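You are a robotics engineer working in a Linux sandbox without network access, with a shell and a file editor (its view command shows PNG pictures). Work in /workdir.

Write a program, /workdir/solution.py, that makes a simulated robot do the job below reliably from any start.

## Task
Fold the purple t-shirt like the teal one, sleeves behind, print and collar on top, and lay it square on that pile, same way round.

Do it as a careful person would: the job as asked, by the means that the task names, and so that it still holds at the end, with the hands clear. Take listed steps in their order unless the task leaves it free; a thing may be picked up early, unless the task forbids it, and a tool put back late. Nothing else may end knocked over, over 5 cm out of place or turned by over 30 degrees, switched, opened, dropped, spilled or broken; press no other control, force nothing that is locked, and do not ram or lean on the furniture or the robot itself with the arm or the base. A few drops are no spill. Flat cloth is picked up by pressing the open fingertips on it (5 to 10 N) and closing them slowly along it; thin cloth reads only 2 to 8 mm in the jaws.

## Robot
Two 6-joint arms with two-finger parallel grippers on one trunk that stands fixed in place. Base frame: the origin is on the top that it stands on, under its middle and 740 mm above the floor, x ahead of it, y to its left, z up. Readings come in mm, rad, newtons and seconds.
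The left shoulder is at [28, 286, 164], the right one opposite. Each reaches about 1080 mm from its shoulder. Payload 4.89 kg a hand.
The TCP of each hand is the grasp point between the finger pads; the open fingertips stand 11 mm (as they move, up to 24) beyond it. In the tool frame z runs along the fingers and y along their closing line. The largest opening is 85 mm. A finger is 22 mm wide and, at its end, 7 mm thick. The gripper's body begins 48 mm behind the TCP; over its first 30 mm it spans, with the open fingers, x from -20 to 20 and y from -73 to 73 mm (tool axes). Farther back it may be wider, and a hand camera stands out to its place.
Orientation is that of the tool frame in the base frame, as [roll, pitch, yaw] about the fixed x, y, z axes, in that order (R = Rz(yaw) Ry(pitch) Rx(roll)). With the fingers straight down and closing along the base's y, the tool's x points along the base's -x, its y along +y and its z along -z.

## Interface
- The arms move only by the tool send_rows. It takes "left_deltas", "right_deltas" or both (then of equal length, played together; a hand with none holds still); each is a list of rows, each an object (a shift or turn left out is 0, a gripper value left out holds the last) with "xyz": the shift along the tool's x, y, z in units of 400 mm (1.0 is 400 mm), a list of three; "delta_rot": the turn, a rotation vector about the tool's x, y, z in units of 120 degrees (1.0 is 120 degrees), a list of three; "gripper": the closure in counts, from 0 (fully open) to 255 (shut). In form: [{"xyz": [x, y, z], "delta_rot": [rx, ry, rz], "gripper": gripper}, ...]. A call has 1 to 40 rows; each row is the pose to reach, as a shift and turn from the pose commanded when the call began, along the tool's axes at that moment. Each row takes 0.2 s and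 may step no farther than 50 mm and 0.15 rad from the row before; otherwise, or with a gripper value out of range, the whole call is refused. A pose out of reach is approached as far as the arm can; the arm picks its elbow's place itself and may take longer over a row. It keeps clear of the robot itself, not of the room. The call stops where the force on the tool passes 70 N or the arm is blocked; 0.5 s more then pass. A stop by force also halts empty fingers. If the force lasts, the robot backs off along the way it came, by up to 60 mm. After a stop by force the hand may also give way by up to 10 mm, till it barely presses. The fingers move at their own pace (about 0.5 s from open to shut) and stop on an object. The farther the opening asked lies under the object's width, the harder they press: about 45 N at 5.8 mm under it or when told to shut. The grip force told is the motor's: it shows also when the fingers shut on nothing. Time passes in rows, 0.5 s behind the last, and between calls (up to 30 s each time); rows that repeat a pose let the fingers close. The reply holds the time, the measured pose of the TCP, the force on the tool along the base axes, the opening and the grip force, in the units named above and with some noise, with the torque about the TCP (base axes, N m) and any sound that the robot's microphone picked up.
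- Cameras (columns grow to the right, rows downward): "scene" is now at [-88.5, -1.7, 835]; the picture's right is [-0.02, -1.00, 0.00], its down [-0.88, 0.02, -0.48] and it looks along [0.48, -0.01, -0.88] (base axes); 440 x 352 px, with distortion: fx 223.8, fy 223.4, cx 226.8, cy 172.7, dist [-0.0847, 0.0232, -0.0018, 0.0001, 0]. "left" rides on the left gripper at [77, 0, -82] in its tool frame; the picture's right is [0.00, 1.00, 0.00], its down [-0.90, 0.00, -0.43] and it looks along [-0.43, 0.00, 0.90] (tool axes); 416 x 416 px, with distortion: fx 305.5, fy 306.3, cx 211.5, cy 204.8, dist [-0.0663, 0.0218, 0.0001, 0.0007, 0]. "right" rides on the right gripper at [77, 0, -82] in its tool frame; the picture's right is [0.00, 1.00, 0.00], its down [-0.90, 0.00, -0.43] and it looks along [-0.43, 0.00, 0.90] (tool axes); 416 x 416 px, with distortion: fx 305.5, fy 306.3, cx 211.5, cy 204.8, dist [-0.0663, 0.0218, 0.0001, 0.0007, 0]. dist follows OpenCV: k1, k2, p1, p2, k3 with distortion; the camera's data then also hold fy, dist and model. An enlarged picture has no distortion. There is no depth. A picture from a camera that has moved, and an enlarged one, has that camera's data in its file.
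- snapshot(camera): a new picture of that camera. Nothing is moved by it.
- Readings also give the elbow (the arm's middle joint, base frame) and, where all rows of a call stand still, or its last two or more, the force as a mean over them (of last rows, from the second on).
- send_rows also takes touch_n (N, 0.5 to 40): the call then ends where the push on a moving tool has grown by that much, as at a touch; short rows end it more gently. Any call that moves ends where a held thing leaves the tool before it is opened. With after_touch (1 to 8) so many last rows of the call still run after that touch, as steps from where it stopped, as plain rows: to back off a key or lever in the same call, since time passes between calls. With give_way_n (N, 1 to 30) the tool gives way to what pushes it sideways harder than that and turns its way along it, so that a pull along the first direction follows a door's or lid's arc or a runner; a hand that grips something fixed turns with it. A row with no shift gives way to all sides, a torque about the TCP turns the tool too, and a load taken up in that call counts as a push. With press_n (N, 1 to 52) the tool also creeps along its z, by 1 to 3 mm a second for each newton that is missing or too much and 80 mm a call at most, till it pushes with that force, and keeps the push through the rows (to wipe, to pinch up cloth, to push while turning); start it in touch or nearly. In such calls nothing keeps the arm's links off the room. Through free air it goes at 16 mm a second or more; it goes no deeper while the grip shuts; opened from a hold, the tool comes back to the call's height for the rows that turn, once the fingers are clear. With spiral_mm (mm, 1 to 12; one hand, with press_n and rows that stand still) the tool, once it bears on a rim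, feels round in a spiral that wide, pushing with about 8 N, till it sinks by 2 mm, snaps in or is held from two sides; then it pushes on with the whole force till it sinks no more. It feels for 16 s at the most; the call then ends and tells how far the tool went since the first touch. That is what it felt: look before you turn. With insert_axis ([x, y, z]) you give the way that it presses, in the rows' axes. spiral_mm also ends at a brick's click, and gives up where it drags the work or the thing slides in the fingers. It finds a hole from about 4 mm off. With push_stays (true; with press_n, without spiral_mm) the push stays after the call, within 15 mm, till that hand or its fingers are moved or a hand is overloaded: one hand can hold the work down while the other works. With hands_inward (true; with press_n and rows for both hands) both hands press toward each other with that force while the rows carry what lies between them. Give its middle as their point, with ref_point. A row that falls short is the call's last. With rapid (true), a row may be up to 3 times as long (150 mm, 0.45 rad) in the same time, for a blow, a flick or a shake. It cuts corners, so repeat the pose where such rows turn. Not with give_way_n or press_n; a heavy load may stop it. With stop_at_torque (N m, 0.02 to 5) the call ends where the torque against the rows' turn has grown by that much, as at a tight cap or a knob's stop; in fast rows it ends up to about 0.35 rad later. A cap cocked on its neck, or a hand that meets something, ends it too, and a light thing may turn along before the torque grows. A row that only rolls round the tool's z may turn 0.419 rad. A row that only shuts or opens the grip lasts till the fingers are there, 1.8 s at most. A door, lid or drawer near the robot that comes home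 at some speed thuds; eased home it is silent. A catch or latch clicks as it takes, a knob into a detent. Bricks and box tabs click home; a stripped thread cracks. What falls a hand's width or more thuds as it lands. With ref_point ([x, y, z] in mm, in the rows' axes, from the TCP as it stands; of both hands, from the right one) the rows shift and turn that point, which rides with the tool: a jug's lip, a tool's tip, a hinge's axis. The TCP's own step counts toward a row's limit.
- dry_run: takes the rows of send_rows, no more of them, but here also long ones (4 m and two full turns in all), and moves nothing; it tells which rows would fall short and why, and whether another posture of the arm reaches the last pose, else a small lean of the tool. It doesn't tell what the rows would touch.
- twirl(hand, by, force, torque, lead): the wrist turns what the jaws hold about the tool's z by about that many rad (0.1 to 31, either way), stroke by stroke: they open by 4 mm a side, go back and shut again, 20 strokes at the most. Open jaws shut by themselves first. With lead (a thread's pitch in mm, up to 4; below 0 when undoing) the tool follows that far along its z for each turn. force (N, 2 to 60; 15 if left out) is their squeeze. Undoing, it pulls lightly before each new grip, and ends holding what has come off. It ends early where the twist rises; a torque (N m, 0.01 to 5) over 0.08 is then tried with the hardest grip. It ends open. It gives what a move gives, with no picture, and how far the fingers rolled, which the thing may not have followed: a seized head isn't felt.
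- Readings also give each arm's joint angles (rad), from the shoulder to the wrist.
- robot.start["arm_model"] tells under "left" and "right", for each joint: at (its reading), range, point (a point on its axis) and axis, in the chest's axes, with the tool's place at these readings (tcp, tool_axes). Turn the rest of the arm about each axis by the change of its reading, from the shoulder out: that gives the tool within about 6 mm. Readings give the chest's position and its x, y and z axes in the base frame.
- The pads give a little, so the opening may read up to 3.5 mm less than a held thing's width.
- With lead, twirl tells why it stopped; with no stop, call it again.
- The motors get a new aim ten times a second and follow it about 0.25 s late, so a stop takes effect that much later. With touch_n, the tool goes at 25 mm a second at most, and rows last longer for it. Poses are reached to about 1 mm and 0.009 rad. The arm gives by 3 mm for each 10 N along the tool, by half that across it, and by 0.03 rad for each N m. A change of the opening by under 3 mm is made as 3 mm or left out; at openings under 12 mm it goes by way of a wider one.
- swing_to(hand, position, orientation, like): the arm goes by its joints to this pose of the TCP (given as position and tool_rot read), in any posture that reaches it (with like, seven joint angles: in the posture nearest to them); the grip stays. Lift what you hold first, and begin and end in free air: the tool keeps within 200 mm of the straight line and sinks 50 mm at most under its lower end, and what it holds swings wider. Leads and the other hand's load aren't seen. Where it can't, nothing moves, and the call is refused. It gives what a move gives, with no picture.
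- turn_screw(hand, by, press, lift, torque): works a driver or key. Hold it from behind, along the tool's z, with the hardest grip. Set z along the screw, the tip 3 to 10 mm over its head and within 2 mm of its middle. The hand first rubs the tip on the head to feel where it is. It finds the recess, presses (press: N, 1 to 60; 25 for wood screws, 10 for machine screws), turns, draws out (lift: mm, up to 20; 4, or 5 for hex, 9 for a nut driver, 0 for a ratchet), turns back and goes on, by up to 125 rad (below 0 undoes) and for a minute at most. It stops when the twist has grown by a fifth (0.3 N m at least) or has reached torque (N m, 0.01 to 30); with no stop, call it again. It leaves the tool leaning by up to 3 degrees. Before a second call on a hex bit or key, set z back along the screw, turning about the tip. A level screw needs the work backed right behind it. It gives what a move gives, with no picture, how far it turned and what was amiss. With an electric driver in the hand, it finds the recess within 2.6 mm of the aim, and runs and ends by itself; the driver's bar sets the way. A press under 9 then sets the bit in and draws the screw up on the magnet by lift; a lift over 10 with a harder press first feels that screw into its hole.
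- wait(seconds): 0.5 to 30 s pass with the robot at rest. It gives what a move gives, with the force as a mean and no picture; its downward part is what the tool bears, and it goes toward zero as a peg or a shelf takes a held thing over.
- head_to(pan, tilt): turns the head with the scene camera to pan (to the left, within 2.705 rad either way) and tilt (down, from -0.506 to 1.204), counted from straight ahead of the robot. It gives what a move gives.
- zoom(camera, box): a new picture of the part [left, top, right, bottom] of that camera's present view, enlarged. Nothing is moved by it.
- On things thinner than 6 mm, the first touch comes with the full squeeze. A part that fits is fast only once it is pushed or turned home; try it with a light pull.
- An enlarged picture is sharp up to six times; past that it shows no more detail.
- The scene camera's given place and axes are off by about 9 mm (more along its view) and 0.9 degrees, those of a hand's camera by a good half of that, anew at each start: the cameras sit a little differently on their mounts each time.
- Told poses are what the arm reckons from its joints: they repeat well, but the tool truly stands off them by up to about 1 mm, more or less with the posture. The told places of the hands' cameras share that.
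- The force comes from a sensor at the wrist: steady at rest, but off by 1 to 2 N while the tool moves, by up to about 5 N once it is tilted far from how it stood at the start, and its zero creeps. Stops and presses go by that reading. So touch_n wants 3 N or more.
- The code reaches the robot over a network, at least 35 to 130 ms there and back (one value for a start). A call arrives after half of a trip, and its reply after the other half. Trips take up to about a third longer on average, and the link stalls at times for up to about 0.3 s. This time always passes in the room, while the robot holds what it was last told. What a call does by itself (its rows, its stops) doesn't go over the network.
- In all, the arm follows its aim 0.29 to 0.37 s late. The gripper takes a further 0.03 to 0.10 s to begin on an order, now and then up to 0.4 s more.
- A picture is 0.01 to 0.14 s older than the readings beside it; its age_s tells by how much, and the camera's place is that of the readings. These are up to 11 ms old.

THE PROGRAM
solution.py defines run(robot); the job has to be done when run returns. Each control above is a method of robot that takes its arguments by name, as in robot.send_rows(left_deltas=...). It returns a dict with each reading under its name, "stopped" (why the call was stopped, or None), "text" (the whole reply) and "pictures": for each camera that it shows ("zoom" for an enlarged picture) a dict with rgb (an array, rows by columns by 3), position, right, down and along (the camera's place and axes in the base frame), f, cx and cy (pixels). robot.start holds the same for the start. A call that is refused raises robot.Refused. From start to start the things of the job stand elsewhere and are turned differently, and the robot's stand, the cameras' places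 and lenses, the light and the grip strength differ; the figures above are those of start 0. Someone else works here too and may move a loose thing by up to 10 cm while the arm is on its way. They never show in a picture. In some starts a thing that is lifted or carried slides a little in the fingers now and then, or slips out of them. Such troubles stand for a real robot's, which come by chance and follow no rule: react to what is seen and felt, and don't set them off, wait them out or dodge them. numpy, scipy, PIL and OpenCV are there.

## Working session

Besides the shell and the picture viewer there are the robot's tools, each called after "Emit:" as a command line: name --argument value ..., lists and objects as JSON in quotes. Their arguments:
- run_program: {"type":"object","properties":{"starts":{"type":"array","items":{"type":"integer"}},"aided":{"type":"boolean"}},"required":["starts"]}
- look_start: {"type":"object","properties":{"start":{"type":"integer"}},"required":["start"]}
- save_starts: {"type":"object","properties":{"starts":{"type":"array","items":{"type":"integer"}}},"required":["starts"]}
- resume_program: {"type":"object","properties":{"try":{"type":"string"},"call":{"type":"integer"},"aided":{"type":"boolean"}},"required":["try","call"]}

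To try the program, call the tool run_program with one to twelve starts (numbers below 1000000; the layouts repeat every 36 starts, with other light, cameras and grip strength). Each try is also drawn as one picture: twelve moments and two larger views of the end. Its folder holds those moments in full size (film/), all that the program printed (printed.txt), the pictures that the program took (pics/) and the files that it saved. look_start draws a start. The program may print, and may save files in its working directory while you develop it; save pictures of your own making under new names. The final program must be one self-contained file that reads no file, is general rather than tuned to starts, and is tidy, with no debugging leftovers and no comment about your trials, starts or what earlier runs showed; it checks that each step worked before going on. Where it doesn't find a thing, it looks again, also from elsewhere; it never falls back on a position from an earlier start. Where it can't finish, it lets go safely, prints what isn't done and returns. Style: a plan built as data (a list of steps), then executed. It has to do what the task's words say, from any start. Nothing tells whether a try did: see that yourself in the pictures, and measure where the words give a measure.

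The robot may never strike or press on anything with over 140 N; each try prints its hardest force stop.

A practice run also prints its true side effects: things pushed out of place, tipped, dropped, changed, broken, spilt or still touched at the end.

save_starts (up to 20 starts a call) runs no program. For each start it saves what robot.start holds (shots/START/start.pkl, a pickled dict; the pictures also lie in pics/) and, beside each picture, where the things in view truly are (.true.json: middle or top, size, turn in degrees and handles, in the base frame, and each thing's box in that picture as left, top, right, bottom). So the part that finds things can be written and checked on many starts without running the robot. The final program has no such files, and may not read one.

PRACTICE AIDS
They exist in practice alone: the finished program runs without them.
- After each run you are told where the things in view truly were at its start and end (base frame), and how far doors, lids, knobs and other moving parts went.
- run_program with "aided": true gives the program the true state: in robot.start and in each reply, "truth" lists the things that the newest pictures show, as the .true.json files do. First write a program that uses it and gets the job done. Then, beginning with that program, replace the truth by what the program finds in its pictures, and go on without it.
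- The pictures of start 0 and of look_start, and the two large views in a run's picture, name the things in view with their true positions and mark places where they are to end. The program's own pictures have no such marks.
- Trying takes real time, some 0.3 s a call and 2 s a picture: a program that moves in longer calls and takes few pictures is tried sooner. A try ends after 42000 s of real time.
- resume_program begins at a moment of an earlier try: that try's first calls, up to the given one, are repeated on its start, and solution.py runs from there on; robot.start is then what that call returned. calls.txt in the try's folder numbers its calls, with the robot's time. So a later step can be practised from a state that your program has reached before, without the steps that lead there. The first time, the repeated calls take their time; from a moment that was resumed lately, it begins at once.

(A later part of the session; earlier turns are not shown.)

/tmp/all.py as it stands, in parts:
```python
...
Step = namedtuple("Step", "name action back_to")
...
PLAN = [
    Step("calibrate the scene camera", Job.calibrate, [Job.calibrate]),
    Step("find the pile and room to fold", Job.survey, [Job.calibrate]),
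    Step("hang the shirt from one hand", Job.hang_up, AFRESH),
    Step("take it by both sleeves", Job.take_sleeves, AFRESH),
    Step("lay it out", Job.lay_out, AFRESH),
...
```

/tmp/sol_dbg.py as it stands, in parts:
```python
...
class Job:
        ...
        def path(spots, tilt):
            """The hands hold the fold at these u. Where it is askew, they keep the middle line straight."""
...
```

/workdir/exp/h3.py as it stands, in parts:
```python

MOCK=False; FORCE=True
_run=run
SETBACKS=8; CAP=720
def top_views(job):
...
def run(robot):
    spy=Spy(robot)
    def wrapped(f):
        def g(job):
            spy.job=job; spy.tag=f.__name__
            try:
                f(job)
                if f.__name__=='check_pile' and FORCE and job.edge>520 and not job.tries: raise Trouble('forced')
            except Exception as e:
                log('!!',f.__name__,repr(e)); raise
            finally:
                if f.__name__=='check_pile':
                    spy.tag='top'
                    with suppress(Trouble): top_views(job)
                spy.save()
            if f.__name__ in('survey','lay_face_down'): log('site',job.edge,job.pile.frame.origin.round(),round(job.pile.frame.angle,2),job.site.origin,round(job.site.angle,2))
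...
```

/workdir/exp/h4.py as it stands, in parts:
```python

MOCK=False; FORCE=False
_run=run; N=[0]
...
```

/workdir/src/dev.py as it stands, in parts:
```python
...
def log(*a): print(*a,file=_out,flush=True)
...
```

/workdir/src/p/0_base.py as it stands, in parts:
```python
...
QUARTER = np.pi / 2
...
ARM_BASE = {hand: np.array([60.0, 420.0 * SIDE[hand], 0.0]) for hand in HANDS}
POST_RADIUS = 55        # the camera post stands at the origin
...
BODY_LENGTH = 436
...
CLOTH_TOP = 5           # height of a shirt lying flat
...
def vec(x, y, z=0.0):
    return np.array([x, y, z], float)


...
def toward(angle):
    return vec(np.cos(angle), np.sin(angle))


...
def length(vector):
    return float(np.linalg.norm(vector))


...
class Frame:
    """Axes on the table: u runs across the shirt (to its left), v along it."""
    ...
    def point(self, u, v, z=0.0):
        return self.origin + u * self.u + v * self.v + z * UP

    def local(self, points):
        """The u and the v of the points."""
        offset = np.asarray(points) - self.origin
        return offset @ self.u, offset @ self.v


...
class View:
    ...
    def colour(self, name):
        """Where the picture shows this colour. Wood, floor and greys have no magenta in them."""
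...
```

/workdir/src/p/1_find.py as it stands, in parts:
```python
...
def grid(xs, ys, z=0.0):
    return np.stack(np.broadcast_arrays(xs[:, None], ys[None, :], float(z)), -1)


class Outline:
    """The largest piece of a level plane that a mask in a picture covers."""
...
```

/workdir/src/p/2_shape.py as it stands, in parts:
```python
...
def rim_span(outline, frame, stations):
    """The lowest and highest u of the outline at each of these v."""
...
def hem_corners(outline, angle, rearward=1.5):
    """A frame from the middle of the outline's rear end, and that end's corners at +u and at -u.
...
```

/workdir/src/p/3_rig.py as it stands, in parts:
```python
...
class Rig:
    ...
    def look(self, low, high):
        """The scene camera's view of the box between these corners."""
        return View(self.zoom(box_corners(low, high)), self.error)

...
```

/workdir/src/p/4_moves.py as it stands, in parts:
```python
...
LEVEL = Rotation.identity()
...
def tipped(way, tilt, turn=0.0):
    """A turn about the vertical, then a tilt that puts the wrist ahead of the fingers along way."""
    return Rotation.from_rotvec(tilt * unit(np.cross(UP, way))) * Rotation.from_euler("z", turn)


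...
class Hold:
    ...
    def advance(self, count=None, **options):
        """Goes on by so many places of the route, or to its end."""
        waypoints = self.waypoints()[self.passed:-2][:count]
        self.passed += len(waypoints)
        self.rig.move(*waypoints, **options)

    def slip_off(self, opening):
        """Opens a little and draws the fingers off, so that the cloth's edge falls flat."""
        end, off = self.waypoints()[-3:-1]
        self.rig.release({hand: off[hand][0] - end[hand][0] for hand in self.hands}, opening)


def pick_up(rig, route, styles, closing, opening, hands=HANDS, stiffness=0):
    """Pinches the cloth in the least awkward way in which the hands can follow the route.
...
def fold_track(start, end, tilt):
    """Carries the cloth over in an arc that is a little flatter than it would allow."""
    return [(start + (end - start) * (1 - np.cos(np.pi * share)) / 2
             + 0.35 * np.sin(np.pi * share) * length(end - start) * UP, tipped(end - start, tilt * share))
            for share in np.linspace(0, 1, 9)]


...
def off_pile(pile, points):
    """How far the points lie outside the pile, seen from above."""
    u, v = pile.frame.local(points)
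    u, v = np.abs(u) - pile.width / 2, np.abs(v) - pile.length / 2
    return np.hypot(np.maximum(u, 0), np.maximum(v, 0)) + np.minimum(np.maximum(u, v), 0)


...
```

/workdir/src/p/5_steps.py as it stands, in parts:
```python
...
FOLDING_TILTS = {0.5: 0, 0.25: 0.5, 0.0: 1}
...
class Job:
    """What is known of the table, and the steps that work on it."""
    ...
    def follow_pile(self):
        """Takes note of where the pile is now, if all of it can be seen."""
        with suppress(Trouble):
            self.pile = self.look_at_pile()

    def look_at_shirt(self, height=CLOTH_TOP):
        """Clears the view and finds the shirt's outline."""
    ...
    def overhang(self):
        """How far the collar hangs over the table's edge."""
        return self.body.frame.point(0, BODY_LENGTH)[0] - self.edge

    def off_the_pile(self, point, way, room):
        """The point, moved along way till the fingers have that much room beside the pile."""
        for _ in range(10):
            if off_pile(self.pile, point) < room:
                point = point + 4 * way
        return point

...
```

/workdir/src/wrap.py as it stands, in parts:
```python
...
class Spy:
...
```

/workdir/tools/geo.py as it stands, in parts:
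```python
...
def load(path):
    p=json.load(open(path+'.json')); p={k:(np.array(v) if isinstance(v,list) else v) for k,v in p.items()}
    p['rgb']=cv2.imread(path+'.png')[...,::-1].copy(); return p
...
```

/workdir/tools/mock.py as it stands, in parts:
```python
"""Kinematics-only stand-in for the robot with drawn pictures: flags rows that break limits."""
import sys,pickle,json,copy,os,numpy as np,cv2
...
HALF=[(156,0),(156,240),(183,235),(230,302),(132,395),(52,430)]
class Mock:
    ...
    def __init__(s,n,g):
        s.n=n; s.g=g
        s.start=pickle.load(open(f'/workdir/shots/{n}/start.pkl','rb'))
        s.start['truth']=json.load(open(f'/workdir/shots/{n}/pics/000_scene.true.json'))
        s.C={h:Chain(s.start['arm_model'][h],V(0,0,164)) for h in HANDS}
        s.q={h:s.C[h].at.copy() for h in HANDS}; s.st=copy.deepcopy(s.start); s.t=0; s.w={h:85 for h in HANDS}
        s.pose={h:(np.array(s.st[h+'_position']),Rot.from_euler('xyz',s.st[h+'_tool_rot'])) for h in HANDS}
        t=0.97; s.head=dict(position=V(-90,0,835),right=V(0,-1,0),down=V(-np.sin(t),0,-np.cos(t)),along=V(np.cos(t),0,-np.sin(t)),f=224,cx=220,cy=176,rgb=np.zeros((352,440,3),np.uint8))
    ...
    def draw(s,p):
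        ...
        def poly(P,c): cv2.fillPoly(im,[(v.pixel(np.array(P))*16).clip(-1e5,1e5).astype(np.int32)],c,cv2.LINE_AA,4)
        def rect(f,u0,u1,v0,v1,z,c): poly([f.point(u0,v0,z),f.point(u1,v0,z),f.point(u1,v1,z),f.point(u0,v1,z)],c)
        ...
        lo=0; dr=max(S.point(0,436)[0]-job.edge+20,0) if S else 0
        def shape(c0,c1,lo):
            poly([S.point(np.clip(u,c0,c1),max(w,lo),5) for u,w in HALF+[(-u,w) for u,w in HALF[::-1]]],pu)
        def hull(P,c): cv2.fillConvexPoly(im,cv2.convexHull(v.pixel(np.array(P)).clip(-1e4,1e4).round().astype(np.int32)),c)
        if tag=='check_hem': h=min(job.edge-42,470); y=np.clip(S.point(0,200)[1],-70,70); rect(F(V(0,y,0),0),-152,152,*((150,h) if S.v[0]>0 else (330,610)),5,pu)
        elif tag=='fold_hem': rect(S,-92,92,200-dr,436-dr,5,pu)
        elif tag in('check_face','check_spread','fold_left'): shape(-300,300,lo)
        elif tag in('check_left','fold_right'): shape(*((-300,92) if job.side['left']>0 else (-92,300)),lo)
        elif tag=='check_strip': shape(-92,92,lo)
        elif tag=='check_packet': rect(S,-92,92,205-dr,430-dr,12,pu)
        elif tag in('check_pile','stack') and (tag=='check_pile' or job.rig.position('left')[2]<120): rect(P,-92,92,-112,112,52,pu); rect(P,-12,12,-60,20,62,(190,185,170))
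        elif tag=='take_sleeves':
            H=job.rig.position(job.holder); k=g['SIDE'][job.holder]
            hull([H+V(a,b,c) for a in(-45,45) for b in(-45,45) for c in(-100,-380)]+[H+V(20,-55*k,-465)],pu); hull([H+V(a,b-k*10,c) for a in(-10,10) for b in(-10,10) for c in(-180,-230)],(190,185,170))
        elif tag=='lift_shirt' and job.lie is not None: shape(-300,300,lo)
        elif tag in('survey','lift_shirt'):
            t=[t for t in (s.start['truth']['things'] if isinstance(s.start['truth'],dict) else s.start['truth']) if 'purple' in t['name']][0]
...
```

View /workdir/view/b.png

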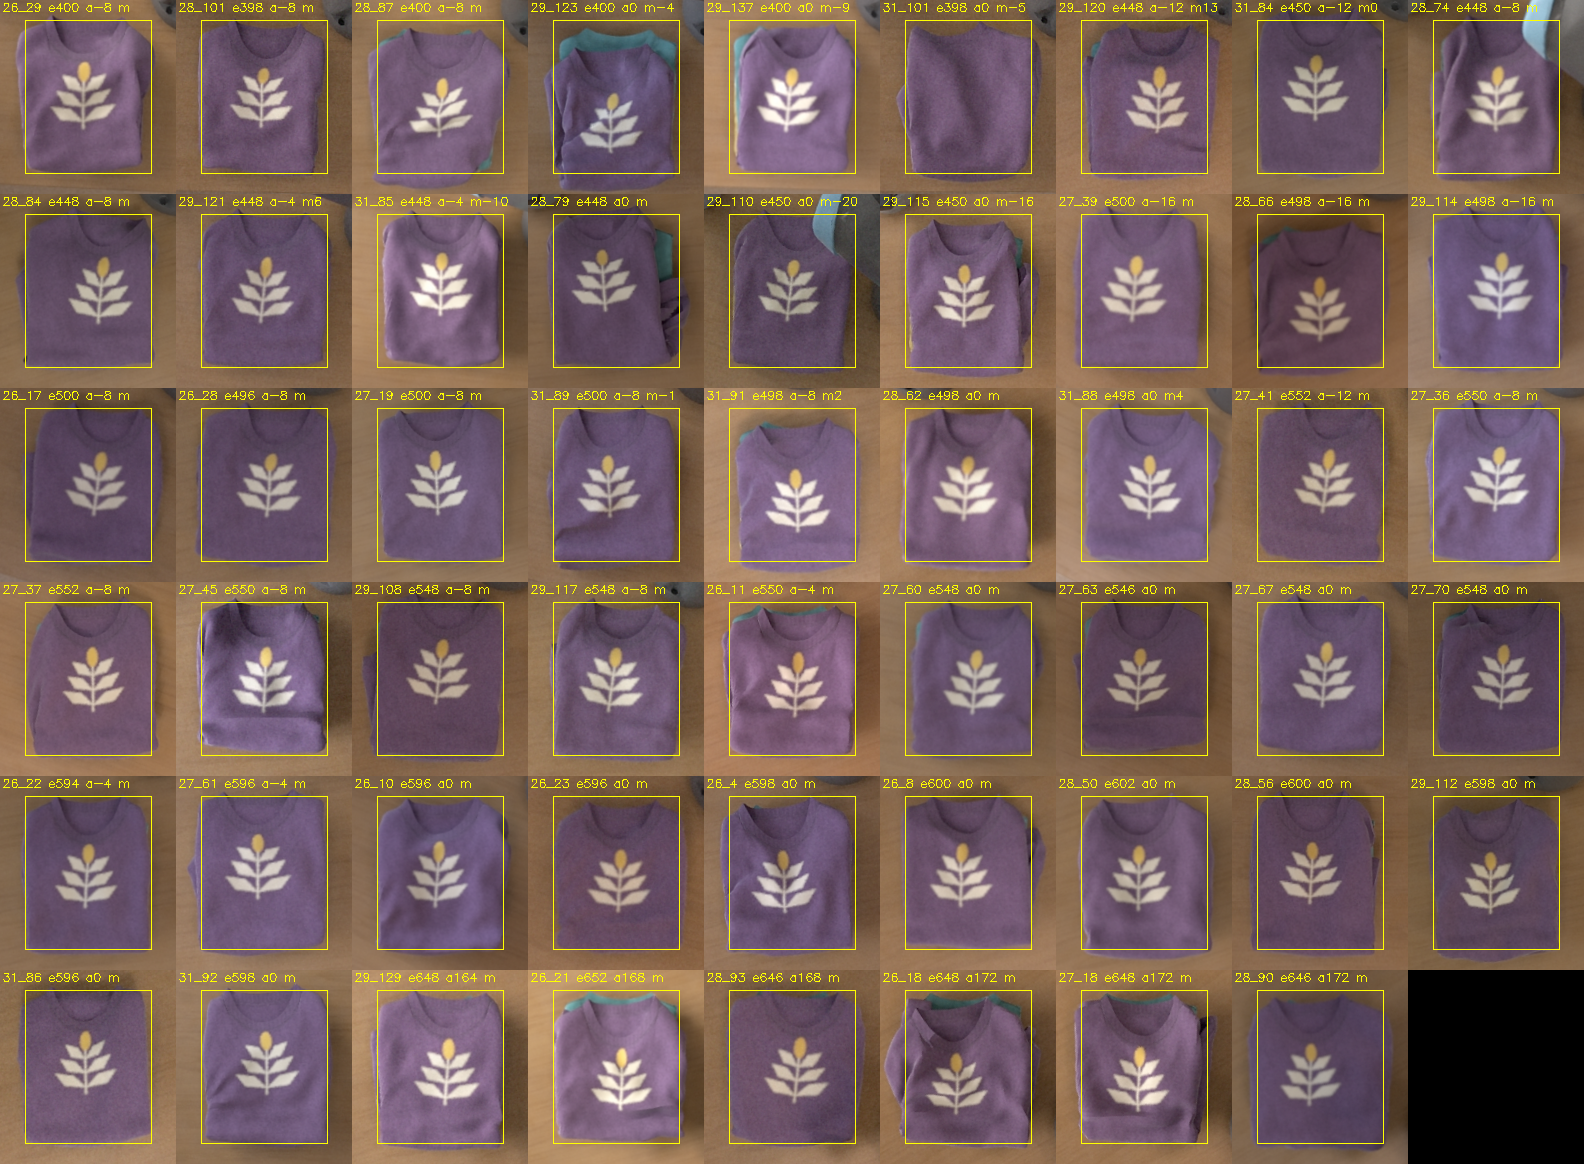

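```bash
cd /workdir && cp -r src/p src/p_old12 && ls shots | sort -n | tr '\n' ' ' && cat > exp/hf_core.py <<'E'

# ---- experiment: hem first
FOLD_V=206
def choose_site(edge, pile):
    half = [(0, 0), (75, 0), (152, 0), (152, 70), (152, 140), (152, 210), (152, 270), (190, 240),
            (215, 280), (232, 305), (190, 365), (132, 395), (52, 430)]
    drag = max(POST_RADIUS + 9 + BODY_LENGTH + 5 - edge, 0)
    half = [(u, v - drag * (v > 200)) for u, v in half]
    shape = np.array(half + [(-u, v) for u, v in half[1:]] + [(0, 100), (0, 200)], float)
    pinched = (shape[:, 1] == 0) | (np.abs(shape[:, 0]) > 180)
    origins = grid(np.array([POST_RADIUS + 9.0]), np.arange(-240.0, 241, 4)).reshape(-1, 1, 3)
    points = origins + shape[:, :1] * toward(QUARTER) + shape[:, 1:] * toward(0)
    room = off_pile(pile, points)
    crowding = [(35 - room, 3), (10 - room, 10), (25 - room[:, pinched], 5), (np.abs(points[..., 1]) - 400, 2)]
    crowding += [(gap - np.linalg.norm(points - base, axis=-1), weight)
                 for base in ARM_BASE.values() for gap, weight in ((215, 2), (150, 25))]
    cost = sum(weight * np.maximum(depth, 0).sum(1) for depth, weight in crowding)
    cost += 0.1 * np.linalg.norm(points.mean(1) - vec(390, 0), axis=-1)
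    return Frame(origins[cost.argmin(), 0], 0.0)

def fold_wide(self):
    rig, frame = self.rig, self.body.frame
    drag = max(self.overhang() + 5, 10)
    collar, top = BODY_LENGTH - drag, 80 + 1.15 * drag
    styles = {(tilt, 10 + 4 * self.tries + more): cost + more / 25
              for tilt, cost in FOLDING_TILTS.items() for more in (0, 10, 22)}
    def route(hand, style):
        tilt, inside = style
        side = self.side[hand]
        u, v = frame.local(self.body.corners[side])
        end = collar - 45 + inside
        start = self.off_the_pile(frame.point(u - 16 * side, v + inside, 4), -side * frame.u, 24)
        u = frame.local(start)[0]
        curve = [(inside + 15, top / 2, 0), (inside + 5, top, 0), (end - 230, max(0.85 * top, 150), 0),
                 (end - 130, 140, 0), (end - 60, 85, 0), (end - 20, 45, 0.6), (end, 14, 1)]
        return [(start, LEVEL)] + [(frame.point(u + 2 * side, max(v, inside + 5), z), tipped(frame.v, share * tilt)) for v, z, share in curve]
    hold = pick_up(rig, route, styles, frame.angle, 36)
    hold.advance(5, step=36, rest=1)
    view = rig.look(frame.point(260, collar - 240), frame.point(-260, collar + 80))
    with suppress(Trouble):
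        u, v = frame.local(Outline(view, view.colour("purple"), CLOTH_TOP, "purple shirt").rim)
        seen = v[np.abs(u) < 75].max(initial=0); log('COLLAR', round(collar), round(seen))
        collar = np.clip(seen, collar - 75, collar + 60)
    hold.advance()
    hold.slip_off(24)

def check_half(self):
    outline = self.look_at_shirt(8)
    frame, corners = hem_corners(outline, self.site.angle, 4)
    u, v = frame.local(outline.rim)
    self.half = Frame(frame.point(0, -FOLD_V), frame.angle)
    log('HALF', frame.origin.round(), round(frame.angle, 2), 'width', round(length(corners[1] - corners[-1])), 'length', round(v.max()), 'u', round(u.min()), round(u.max()))

def fold_short(self, hand, height):
    side, frame = self.side[hand], self.half
    self.follow_pile()
    def fold(v):
        out = side * rim_span(self.outline, frame, [v])[side > 0][0] - 13
        start = self.off_the_pile(frame.point(side * out, v, 6), -side * frame.u, 40)
        out = side * frame.local(start)[0]
        return start, frame.point(side * (2 * (89 + 0.1 * (out - 143)) - out), v, height)
    stations = ((275, 378), (222, 330))[VARIANT[0]]
    styles = {(tilt, more): cost + more / 15 for tilt, cost in FOLDING_TILTS.items() for more in (0, 15)}
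    def route(which, style):
        tilt, more = style
        return fold_track(*fold(stations[0] + more * (1 if VARIANT[0] else -1) if which == hand else stations[1] + more), tilt)
    hold = pick_up(self.rig, route, styles, frame.angle + QUARTER, 36)
    hold.advance()
    hold.slip_off(24)
def short_left(self): fold_short(self, 'left', 16)
def short_right(self): fold_short(self, 'right', 24)
def see_left(self): self.look_at_shirt(8)
def check_packet(self): self.look_at_shirt(12)
VARIANT=[0]
PLAN[:]=PLAN[:9]+[Step(f.__name__,f,[f]) for f in (fold_wide,check_half,short_left,see_left,short_right,check_packet)]+[Step('stack',Job.stack,[check_packet]),PLAN[-1]]
E
python3 - <<'E'
s=open('/workdir/exp/h3.py').read().replace('FORCE=True','FORCE=False').replace('SETBACKS=8; CAP=720','SETBACKS=2; CAP=290')
s=s.replace("    spy=Spy(robot)\n","    spy=Spy(robot); VARIANT[0]=int(round(robot.start['pictures']['scene']['f']*10))%2; log('VARIANT',VARIANT)\n")
s=s.replace("                log('!!',f.__name__,repr(e)); raise","                log('!!',f.__name__,repr(e))\n                if f.__name__!='check_pile': raise")
open('/workdir/exp/hf.py','w').write(open('/workdir/exp/hf_core.py').read()+s)
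import pickle,os
for lay in (32,15,29,12,13,2):
    print(lay,[(n,int(round(pickle.load(open(f'/workdir/shots/{n}/start.pkl','rb'))['pictures']['scene']['f']*10))%2) for n in range(lay,160,36) if os.path.exists(f'/workdir/shots/{n}')])
p='/workdir/tools/mock.py'; s=open(p).read()
s=s.replace("        elif tag=='check_strip':","""        elif tag in('fold_wide','check_half','short_left','see_left','short_right'):
            d=max(S.point(0,436)[0]-job.edge+5,10); lim=[-300,300]
            if tag in('see_left','short_right'): lim=[-300,92]
            poly([S.point(np.clip(u,*lim),max(w,206)-d,5) for u,w in HALF+[(-u,w) for u,w in HALF[::-1]]],pu); rect(S,max(lim[0],-156),min(lim[1],156),206-d,410-d,5,pu)
        elif tag=='check_strip':""")
open(p,'w').write(s)
E
tools/mk.sh hf && tools/mockall.sh 32 15 29 12 13 2; for n in 32 15 29 12 13 2; do grep -h "^site\|WAYS\|!!" /tmp/mk$n/log.txt | tail -6 | cut -c1-200; echo; done
```

```text
0 1 2 3 4 5 6 7 8 9 10 11 12 13 14 15 16 17 18 19 20 21 22 23 24 25 26 27 28 29 30 31 32 33 34 35 32 [(32, 1)]
15 [(15, 0)]
29 [(29, 0)]
12 [(12, 0)]
13 [(13, 0)]
2 [(2, 0)]
1675 solution.py
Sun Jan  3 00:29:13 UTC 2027
The purple t-shirt lies folded on the pile. 32 t 134 dry 0
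The purple t-shirt lies folded on the pile. 15 t 132 dry 0
The purple t-shirt lies folded on the pile. 29 t 132 dry 0
The purple t-shirt lies folded on the pile. 12 t 130 dry 0
The purple t-shirt lies folded on the pile. 13 t 130 dry 0
The purple t-shirt lies folded on the pile. 2 t 131 dry 0
WAYS [('l', 0.0, [-0.0, 1.0], [0.0, 0.0], np.float64(-0.7)), ('r', 0.0, [0.0, -1.0], [0.0, 0.0], np.float64(-0.5))]
site 350.0 [ 40. 216.   0.] -3.09 [ 64. -68.   0.] 0.0
WAYS [('l', (0.5, 10), [0.0, 1.0], [0.0, 0.0], np.float64(-0.8)), ('r', (0.5, 10), [-0.0, -1.0], [-0.0, -0.13], np.float64(-0.3))]
WAYS [('l', (0.5, 0), [-1.0, 0.0], [0.0, 0.0], np.float64(-0.2)), ('r', (0.5, 0), [-1.0, 0.0], [0.0, 0.0], np.float64(-0.2))]
WAYS [('l', (0.5, 0), [-1.0, 0.0], [-0.26, 0.0], np.float64(0.8)), ('r', (0.5, 0), [-1.0, 0.0], [-0.13, 0.0], np.float64(0.9))]
WAYS [('l', (0, 0.0, 0.6, 0.6), [0.0, 1.0], [0.0, 0.13], np.float64(5.3))]

WAYS [('l', 0.0, [-0.0, 1.0], [0.0, 0.0], np.float64(-0.6)), ('r', 0.0, [0.0, -1.0], [0.0, 0.0], np.float64(-0.5))]
site 392.0 [200. 218.   0.] 3.05 [  64. -116.    0.] 0.0
WAYS [('l', (0.5, 10), [0.0, 1.0], [0.0, 0.0], np.float64(-0.8)), ('r', (0.5, 10), [-0.0, -1.0], [-0.0, -0.26], np.float64(0.7))]
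WAYS [('l', (0.5, 0), [-1.0, 0.0], [0.0, 0.0], np.float64(-0.3)), ('r', (0.5, 0), [-1.0, 0.0], [0.0, 0.0], np.float64(-0.4))]
WAYS [('l', (0.5, 0), [-1.0, 0.0], [-0.26, 0.0], np.float64(0.7)), ('r', (0.5, 0), [-1.0, 0.0], [-0.26, 0.0], np.float64(0.4))]
WAYS [('l', (66, 0.9, 0.6, 0.6), [0.0, 1.0], [0.0, 0.0], np.float64(1.4)), ('r', (66, 0.45, 1.2, 0.6), [-0.0, -1.0], [0.0, 0.0], np.float64(0.3))]

WAYS [('l', 0.0, [-0.0, 1.0], [0.0, 0.0], np.float64(-0.6)), ('r', 0.0, [0.0, -1.0], [0.0, 0.0], np.float64(-0.5))]
site 406.0 [241. 245.   0.] -3.12 [  64. -100.    0.] 0.0
WAYS [('l', (0.5, 10), [-0.0, 1.0], [0.0, 0.0], np.float64(-0.8)), ('r', (0.5, 10), [-0.0, -1.0], [-0.0, -0.26], np.float64(0.2))]
WAYS [('l', (0.5, 0), [-1.0, 0.0], [0.0, 0.0], np.float64(-0.4)), ('r', (0.5, 0), [-1.0, 0.0], [0.0, 0.0], np.float64(-0.4))]
WAYS [('l', (0.5, 0), [-1.0, 0.0], [-0.13, 0.0], np.float64(0.2)), ('r', (0.5, 0), [-1.0, 0.0], [-0.13, 0.0], np.float64(-0.1))]
WAYS [('l', (66, 0.9, 0.6, 0.6), [-0.0, 1.0], [0.0, 0.0], np.float64(1.0)), ('r', (66, 0.45, 0.9, 0.6), [0.0, -1.0], [0.0, 0.0], np.float64(0.0))]

WAYS [('l', 0.0, [-0.0, 1.0], [0.0, 0.0], np.float64(-0.6)), ('r', 0.0, [0.0, -1.0], [0.0, 0.0], np.float64(-0.4))]
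site 444.0 [207. 218.   0.] 2.81 [  64. -116.    0.] 0.0
WAYS [('l', (0.5, 10), [0.0, 1.0], [0.0, 0.0], np.float64(-0.8)), ('r', (0.5, 10), [-0.0, -1.0], [-0.0, -0.26], np.float64(0.7))]
WAYS [('l', (0.5, 0), [-1.0, 0.0], [0.0, 0.0], np.float64(-0.4)), ('r', (0.5, 0), [-1.0, 0.0], [0.0, 0.0], np.float64(-0.5))]
WAYS [('l', (0.5, 0), [-1.0, 0.0], [0.0, 0.0], np.float64(-0.3)), ('r', (0.5, 0), [-1.0, 0.0], [0.0, 0.0], np.float64(-0.7))]
WAYS [('l', (66, 0.45, 1.2, 0.6), [0.0, 1.0], [0.0, 0.0], np.float64(0.5)), ('r', (66, 0.0, 0.3, 0.3), [-0.0, -1.0], [0.0, 0.0], np.float64(-0.2))]

WAYS [('l', 0.0, [-0.0, 1.0], [0.0, 0.0], np.float64(-0.6)), ('r', 0.0, [0.0, -1.0], [0.0, 0.0], np.float64(-0.4))]
site 464.0 [205. 220.   0.] -3.09 [  64. -116.    0.] 0.0
WAYS [('l', (0.5, 10), [0.0, 1.0], [0.0, 0.0], np.float64(-0.8)), ('r', (0.5, 10), [-0.0, -1.0], [-0.0, -0.26], np.float64(0.7))]
WAYS [('l', (0.5, 0), [-1.0, 0.0], [0.0, 0.0], np.float64(-0.5)), ('r', (0.5, 0), [-1.0, 0.0], [0.0, 0.0], np.float64(-0.5))]
WAYS [('l', (0.5, 0), [-1.0, 0.0], [0.0, 0.0], np.float64(-0.4)), ('r', (0.5, 0), [-1.0, 0.0], [0.0, 0.0], np.float64(-0.7))]
WAYS [('l', (66, 0.9, 0.6, 0.6), [-0.0, 1.0], [0.0, 0.0], np.float64(1.3)), ('r', (66, 0.0, 1.2, 0.6), [0.0, -1.0], [-0.0, 0.13], np.float64(0.3))]

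WAYS [('l', 0.0, [-0.0, 1.0], [0.0, 0.0], np.float64(-0.6)), ('r', 0.0, [0.0, -1.0], [0.0, 0.0], np.float64(-0.4))]
site 448.0 [126. 217.   0.] -2.86 [ 64. -72.   0.] 0.0
WAYS [('l', (0.5, 10), [-0.0, 1.0], [0.0, 0.0], np.float64(-0.8)), ('r', (0.5, 10), [0.0, -1.0], [0.0, -0.13], np.float64(-0.3))]
WAYS [('l', (0.5, 0), [-1.0, 0.0], [0.0, 0.0], np.float64(-0.5)), ('r', (0.5, 0), [-1.0, 0.0], [0.0, 0.0], np.float64(-0.4))]
WAYS [('l', (0.5, 0), [-1.0, 0.0], [0.0, 0.0], np.float64(-0.4)), ('r', (0.5, 0), [-1.0, 0.0], [0.0, 0.0], np.float64(-0.7))]
WAYS [('l', (66, 0.9, 0.6, 0.6), [-0.0, 1.0], [-0.0, 0.13], np.float64(1.1)), ('r', (66, 0.9, 1.2, 0.6), [0.0, -1.0], [0.0, 0.0], np.float64(1.0))]
```

```bash
cd /workdir && ls && ls src/p && wc -l src/p/*.py && cat tools/mk.sh
```

```text
__pycache__
exp
kept.pkl
log.txt
pics
runs
shots
solution.py
src
start0
tools
view
0_base.py
1_find.py
2_shape.py
3_rig.py
4_moves.py
5_steps.py
6_plan.py
  262 src/p/0_base.py
  148 src/p/1_find.py
  142 src/p/2_shape.py
  204 src/p/3_rig.py
  160 src/p/4_moves.py
  552 src/p/5_steps.py
   51 src/p/6_plan.py
 1519 total
#!/bin/bash
cd /workdir
if [ "$1" = final ]; then cat src/p/*.py > solution.py; else cat src/p/*.py src/wrap.py exp/$1.py > solution.py; fi
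python3 -m py_compile solution.py; wc -l solution.py; date
```

```bash
cd /workdir && cat src/p/0_base.py src/p/6_plan.py
```

```text
"""Fold the purple t-shirt like the teal one and lay it on that pile.

The shirt is spread in the air by its two sleeves, laid out, turned onto its face by the hem,
folded (both sides, then the hem) and turned over onto the pile. Lengths are in mm and angles
in rad, in the base frame.
"""
import itertools
from collections import namedtuple
from contextlib import suppress

import cv2
import numpy as np
from scipy import ndimage
from scipy.optimize import least_squares
from scipy.spatial.transform import Rotation

HANDS = ("left", "right")
SIDE = {"left": 1, "right": -1}
OTHER = {"left": "right", "right": "left"}
UP = np.array([0.0, 0.0, 1.0])
QUARTER = np.pi / 2

# The robot.
ARM_BASE = {hand: np.array([60.0, 420.0 * SIDE[hand], 0.0]) for hand in HANDS}
POST_RADIUS = 55        # the camera post stands at the origin
SHOULDER_HEIGHT = 164
UPPER_ARM = 425
FOREARM = 392
WRIST_ASIDE = 134       # from the arm's plane to the wrist
WRIST_LINK = 100        # from the forearm's end to the wrist, in that plane
WRIST_BACK = 242        # from the TCP back to the wrist
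WRIST_ROOM = 240        # the arm cannot bring its wrist nearer to its base than this
ELBOW_ROOM = 545        # an elbow stays within this y, for there may be a wall beside the table
FINGERTIPS = 24         # beyond the TCP
HAND_CAMERA = (77, 0, -82)
FULL_OPENING = 85
HEAD_TILT = 0.97

# The garments.
BODY_WIDTH = 312
BODY_LENGTH = 436
CUFF_LENGTH = 96
CUFF_TO_HEM = 335       # along the body
PACKET_WIDTH = 188      # the folded shirt
PACKET_LENGTH = 230
PRINT_LOW = 6           # from the middle of its print to its own middle
PRINT_AREA = 3300
CLOTH_TOP = 5           # height of a shirt lying flat
PILE_WIDTH = 178        # as the scene camera sees its top
PILE_LENGTH = 219
PILE_TOP = 42
PACKET_TOP = 75         # when it lies on the pile


class Trouble(Exception):
    """A step did not work."""


class OutOfReach(Trouble):
    """The arms cannot do it that way; nothing was moved."""


# ---------------------------------------------------------------- geometry

def vec(x, y, z=0.0):
    return np.array([x, y, z], float)


def at(point, z):
    """The point, moved to height z."""
    return vec(point[0], point[1], z)


def toward(angle):
    return vec(np.cos(angle), np.sin(angle))


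def bearing(vector):
    return float(np.arctan2(vector[1], vector[0]))


def length(vector):
    return float(np.linalg.norm(vector))


def unit(vector):
    return vector / length(vector)


def wrap(angle):
    return (angle + np.pi) % (2 * np.pi) - np.pi


def aim(heading, dip=QUARTER):
    """The tool pointing along heading and dip below level, its camera on the underside.

    The fingers close level and across the heading; a dip of a quarter turn is straight down.
    """
    fingers_down = Rotation.from_matrix(np.diag([-1.0, 1.0, -1.0]))
    return Rotation.from_euler("yz", [dip - QUARTER, heading]) * fingers_down


def wrist_offset(hand, position, rotation):
    """From the arm's base to its wrist, seen from above."""
    return at(position - WRIST_BACK * rotation.apply(UP) - ARM_BASE[hand], 0)


def arm_way(hand, position, rotation):
    """The level way along the upright plane that the arm bends in."""
    offset = wrist_offset(hand, position, rotation)
    return toward(bearing(offset) + SIDE[hand] * np.arcsin(min(WRIST_ASIDE / length(offset), 1)))


def wrist_roll(hand, position, rotation):
    """The angle of the arm's last joint, which cannot pass half a turn."""
    link = np.cross(rotation.apply(UP), np.cross(UP, arm_way(hand, position, rotation)))
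    return bearing(-rotation.inv().apply(link))


def elbow(hand, position, rotation):
    """Where the elbow stands, seen from above."""
    fingers, offset = rotation.apply(UP), wrist_offset(hand, position, rotation)
    ahead = arm_way(hand, position, rotation)
    pitch = np.arctan2(fingers @ ahead, -fingers[2])
    out = offset @ ahead - WRIST_LINK * np.cos(pitch)
    up = position[2] - WRIST_BACK * fingers[2] - WRIST_LINK * np.sin(pitch) - SHOULDER_HEIGHT
    reach = np.hypot(out, up)
    bend = np.arccos(np.clip((UPPER_ARM ** 2 + reach ** 2 - FOREARM ** 2) / (2 * UPPER_ARM * reach), -1, 1))
    return ARM_BASE[hand] + UPPER_ARM * np.cos(np.arctan2(up, out) + bend) * ahead


def leaned(hand, position, rotation):
    """The rotation, leaned as far as the wrist and the elbow need."""
    for _ in range(60):
        way = wrist_offset(hand, position, rotation)
        if length(way) >= WRIST_ROOM:
            if abs(elbow(hand, position, rotation)[1]) <= ELBOW_ROOM:
                break
            way = unit(way) + vec(1.5, 0)
        rotation = Rotation.from_rotvec(0.015 * unit(np.cross(UP, way))) * rotation
    return rotation


class Frame:
    """Axes on the table: u runs across the shirt (to its left), v along it."""

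    def __init__(self, origin, angle):
        self.origin, self.angle = at(origin, 0), angle
        self.v, self.u = toward(angle), toward(angle + QUARTER)

    def point(self, u, v, z=0.0):
        return self.origin + u * self.u + v * self.v + z * UP

    def local(self, points):
        """The u and the v of the points."""
        offset = np.asarray(points) - self.origin
        return offset @ self.u, offset @ self.v


# ---------------------------------------------------------------- pictures

class View:
    """A picture with its camera, the mount's error (a turn and a shift) taken out."""

    def __init__(self, picture, error=np.zeros(6)):
        self.picture = picture
        self.origin = np.array(picture["position"]) + error[3:]
        axes = [picture["right"], picture["down"], picture["along"]]
        self.axes = Rotation.from_rotvec(error[:3]).apply(axes)

    def pixel(self, points):
        local = (np.asarray(points) - self.origin) @ self.axes.T
        flat = local[..., :2] / np.maximum(local[..., 2:], 1)
        picture = self.picture
        if "dist" in picture:
            r2 = np.minimum((flat ** 2).sum(-1, keepdims=True), 2)
            flat = flat * (1 + picture["dist"][0] * r2 + picture["dist"][1] * r2 ** 2)
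        focal = picture["f"], picture.get("fy", picture["f"])
        return flat * focal + (picture["cx"], picture["cy"])

    def scale(self, point):
        """Pixels to the millimetre at that point."""
        return self.picture["f"] / ((point - self.origin) @ self.axes[2])

    def sample(self, image, points):
        """The image's values where a grid of points appears in it; zero outside."""
        pixels = self.pixel(points).astype(np.float32)
        return cv2.remap(image.astype(np.float32), pixels[..., 0], pixels[..., 1], cv2.INTER_LINEAR)

    def tints(self):
        """Red and blue against green, which shadows hardly change, and the brightness (logs)."""
        logs = np.log(cv2.GaussianBlur(self.picture["rgb"].astype(np.float32), (0, 0), 0.8) + 6)
        return logs[..., 0] - logs[..., 1], logs[..., 2] - logs[..., 1], logs[..., 1]

    def colour(self, name):
        """Where the picture shows this colour. Wood, floor and greys have no magenta in them."""
        red, blue, _ = self.tints()
        magenta = 1.15 * red + blue
        if name == "purple":
            return (magenta > 0.3) & (blue > -0.06)
        if name == "teal":
            return (magenta < -0.29) & (blue > -0.16)
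        return (magenta < -0.16) & (blue < -0.33)


def largest(mask):
    """The mask's largest piece, with its holes filled."""
    labels, count = ndimage.label(mask)
    if count == 0:
        return mask
    return ndimage.binary_fill_holes(labels == 1 + np.argmax(np.bincount(labels.ravel())[1:]))


def disc(radius):
    size = 2 * int(round(radius)) + 1
    return cv2.getStructuringElement(cv2.MORPH_ELLIPSE, (size, size))


def morph(mask, operation, radius):
    return cv2.morphologyEx(mask.astype(np.uint8), operation, disc(radius)) > 0


def box_corners(low, high):
    return np.array([vec(x, y, z) for x in (low[0], high[0]) for y in (low[1], high[1])
                     for z in (low[2], high[2])])


def find_fingertips(picture, position, rotation):
    """The pixel at which the TCP of a shut gripper really appears, and how well it matched."""
    view = View(picture)
    red, blue, _ = view.tints()

    def outline(*parts):
        mask = np.zeros(red.shape, np.uint8)
        for low, high in parts:
            corners = view.pixel(position + rotation.apply(box_corners(low, high)))
            cv2.fillConvexPoly(mask, cv2.convexHull(corners.round().astype(np.int32)), 1)
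        return mask > 0

    body = outline(((-6, -10, -70), (6, 10, -45)))
    grey = np.hypot(red - np.median(red[body]), blue - np.median(blue[body])) < 0.14
    fingers = outline(((-11, -7, -14), (11, 7, 24)), ((-11, -13, -30), (11, 13, 6)))
    around = outline(((-17, -21, -4), (17, 21, 34))) & ~fingers
    weights = fingers / fingers.sum() - around / around.sum()
    rows, columns = ndimage.find_objects((fingers | around).astype(int))[0]
    scores = cv2.matchTemplate(grey.astype(np.float32), weights[rows, columns].astype(np.float32),
                               cv2.TM_CCORR)
    _, match, _, corner = cv2.minMaxLoc(scores)
    return view.pixel(position) + corner - (columns.start, rows.start), match


def mount_error(sightings):
    """The scene camera's error, from (picture, point, pixel) sightings of known points."""
    spread = np.array([0.012] * 3 + [7.0] * 3)

    def misfit(scaled):
        misses = [(View(picture, scaled * spread).pixel(point) - pixel) * 600 / picture["f"]
                  for picture, point, pixel in sightings]
        return np.concatenate(misses + [scaled])

    return least_squares(misfit, np.zeros(6), loss="soft_l1", f_scale=2).x * spread



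# ---------------------------------------------------------------- the plan

# When a step fails, the plan goes on from the first of its back_to, next time from the second, and so on.
Step = namedtuple("Step", "name action back_to")

SETBACKS = 20
AFRESH = [Job.lift_shirt]
PLAN = [
    Step("calibrate the scene camera", Job.calibrate, [Job.calibrate]),
    Step("find the pile and room to fold", Job.survey, [Job.calibrate]),
    Step("lift the shirt", Job.lift_shirt, AFRESH),
    Step("take it by both sleeves", Job.take_sleeves, AFRESH),
    Step("lay it out", Job.lay_out, AFRESH),
    Step("see the hem lie flat", Job.check_hem, AFRESH),
    Step("lay it on its face", Job.lay_face_down, [Job.check_hem] * 2 + AFRESH),
    Step("see it lie face down", Job.check_face, AFRESH),
    Step("see it lie spread", Job.check_spread, [Job.check_hem] * 2 + AFRESH),
    Step("fold in the left side", Job.fold_left, [Job.check_spread, Job.check_hem] + AFRESH),
    Step("see the left side folded", Job.check_left, AFRESH),
    Step("fold in the right side", Job.fold_right, [Job.check_left] * 2 + AFRESH),
    Step("see both sides folded", Job.check_strip, AFRESH),
    Step("fold up the hem", Job.fold_hem, [Job.check_strip] * 2 + AFRESH),
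    Step("see the packet's size", Job.check_packet, AFRESH),
    Step("lay it on the pile", Job.stack, [Job.check_packet] * 2 + AFRESH),
    Step("see it lie square, print up", Job.check_pile, AFRESH),
]


def run(robot):
    job = Job(robot)
    actions = [step.action for step in PLAN]
    index, failures = 0, [0] * len(PLAN)
    while index < len(PLAN):
        step = PLAN[index]
        job.tries = min(failures[index], 3)
        try:
            step.action(job)
            index += 1
        except (Trouble, robot.Refused) as trouble:
            print(f"Could not {step.name}: {trouble}.")
            with suppress(Trouble, robot.Refused):
                job.let_go()
            if sum(failures) == SETBACKS:
                print("Not done: " + "; ".join(step.name for step in PLAN[index:]) + ".")
                return
            back_to = step.back_to[failures[index] % len(step.back_to)]
            failures[index] += 1
            index = actions.index(back_to)
    print("The purple t-shirt lies folded on the pile.")
```

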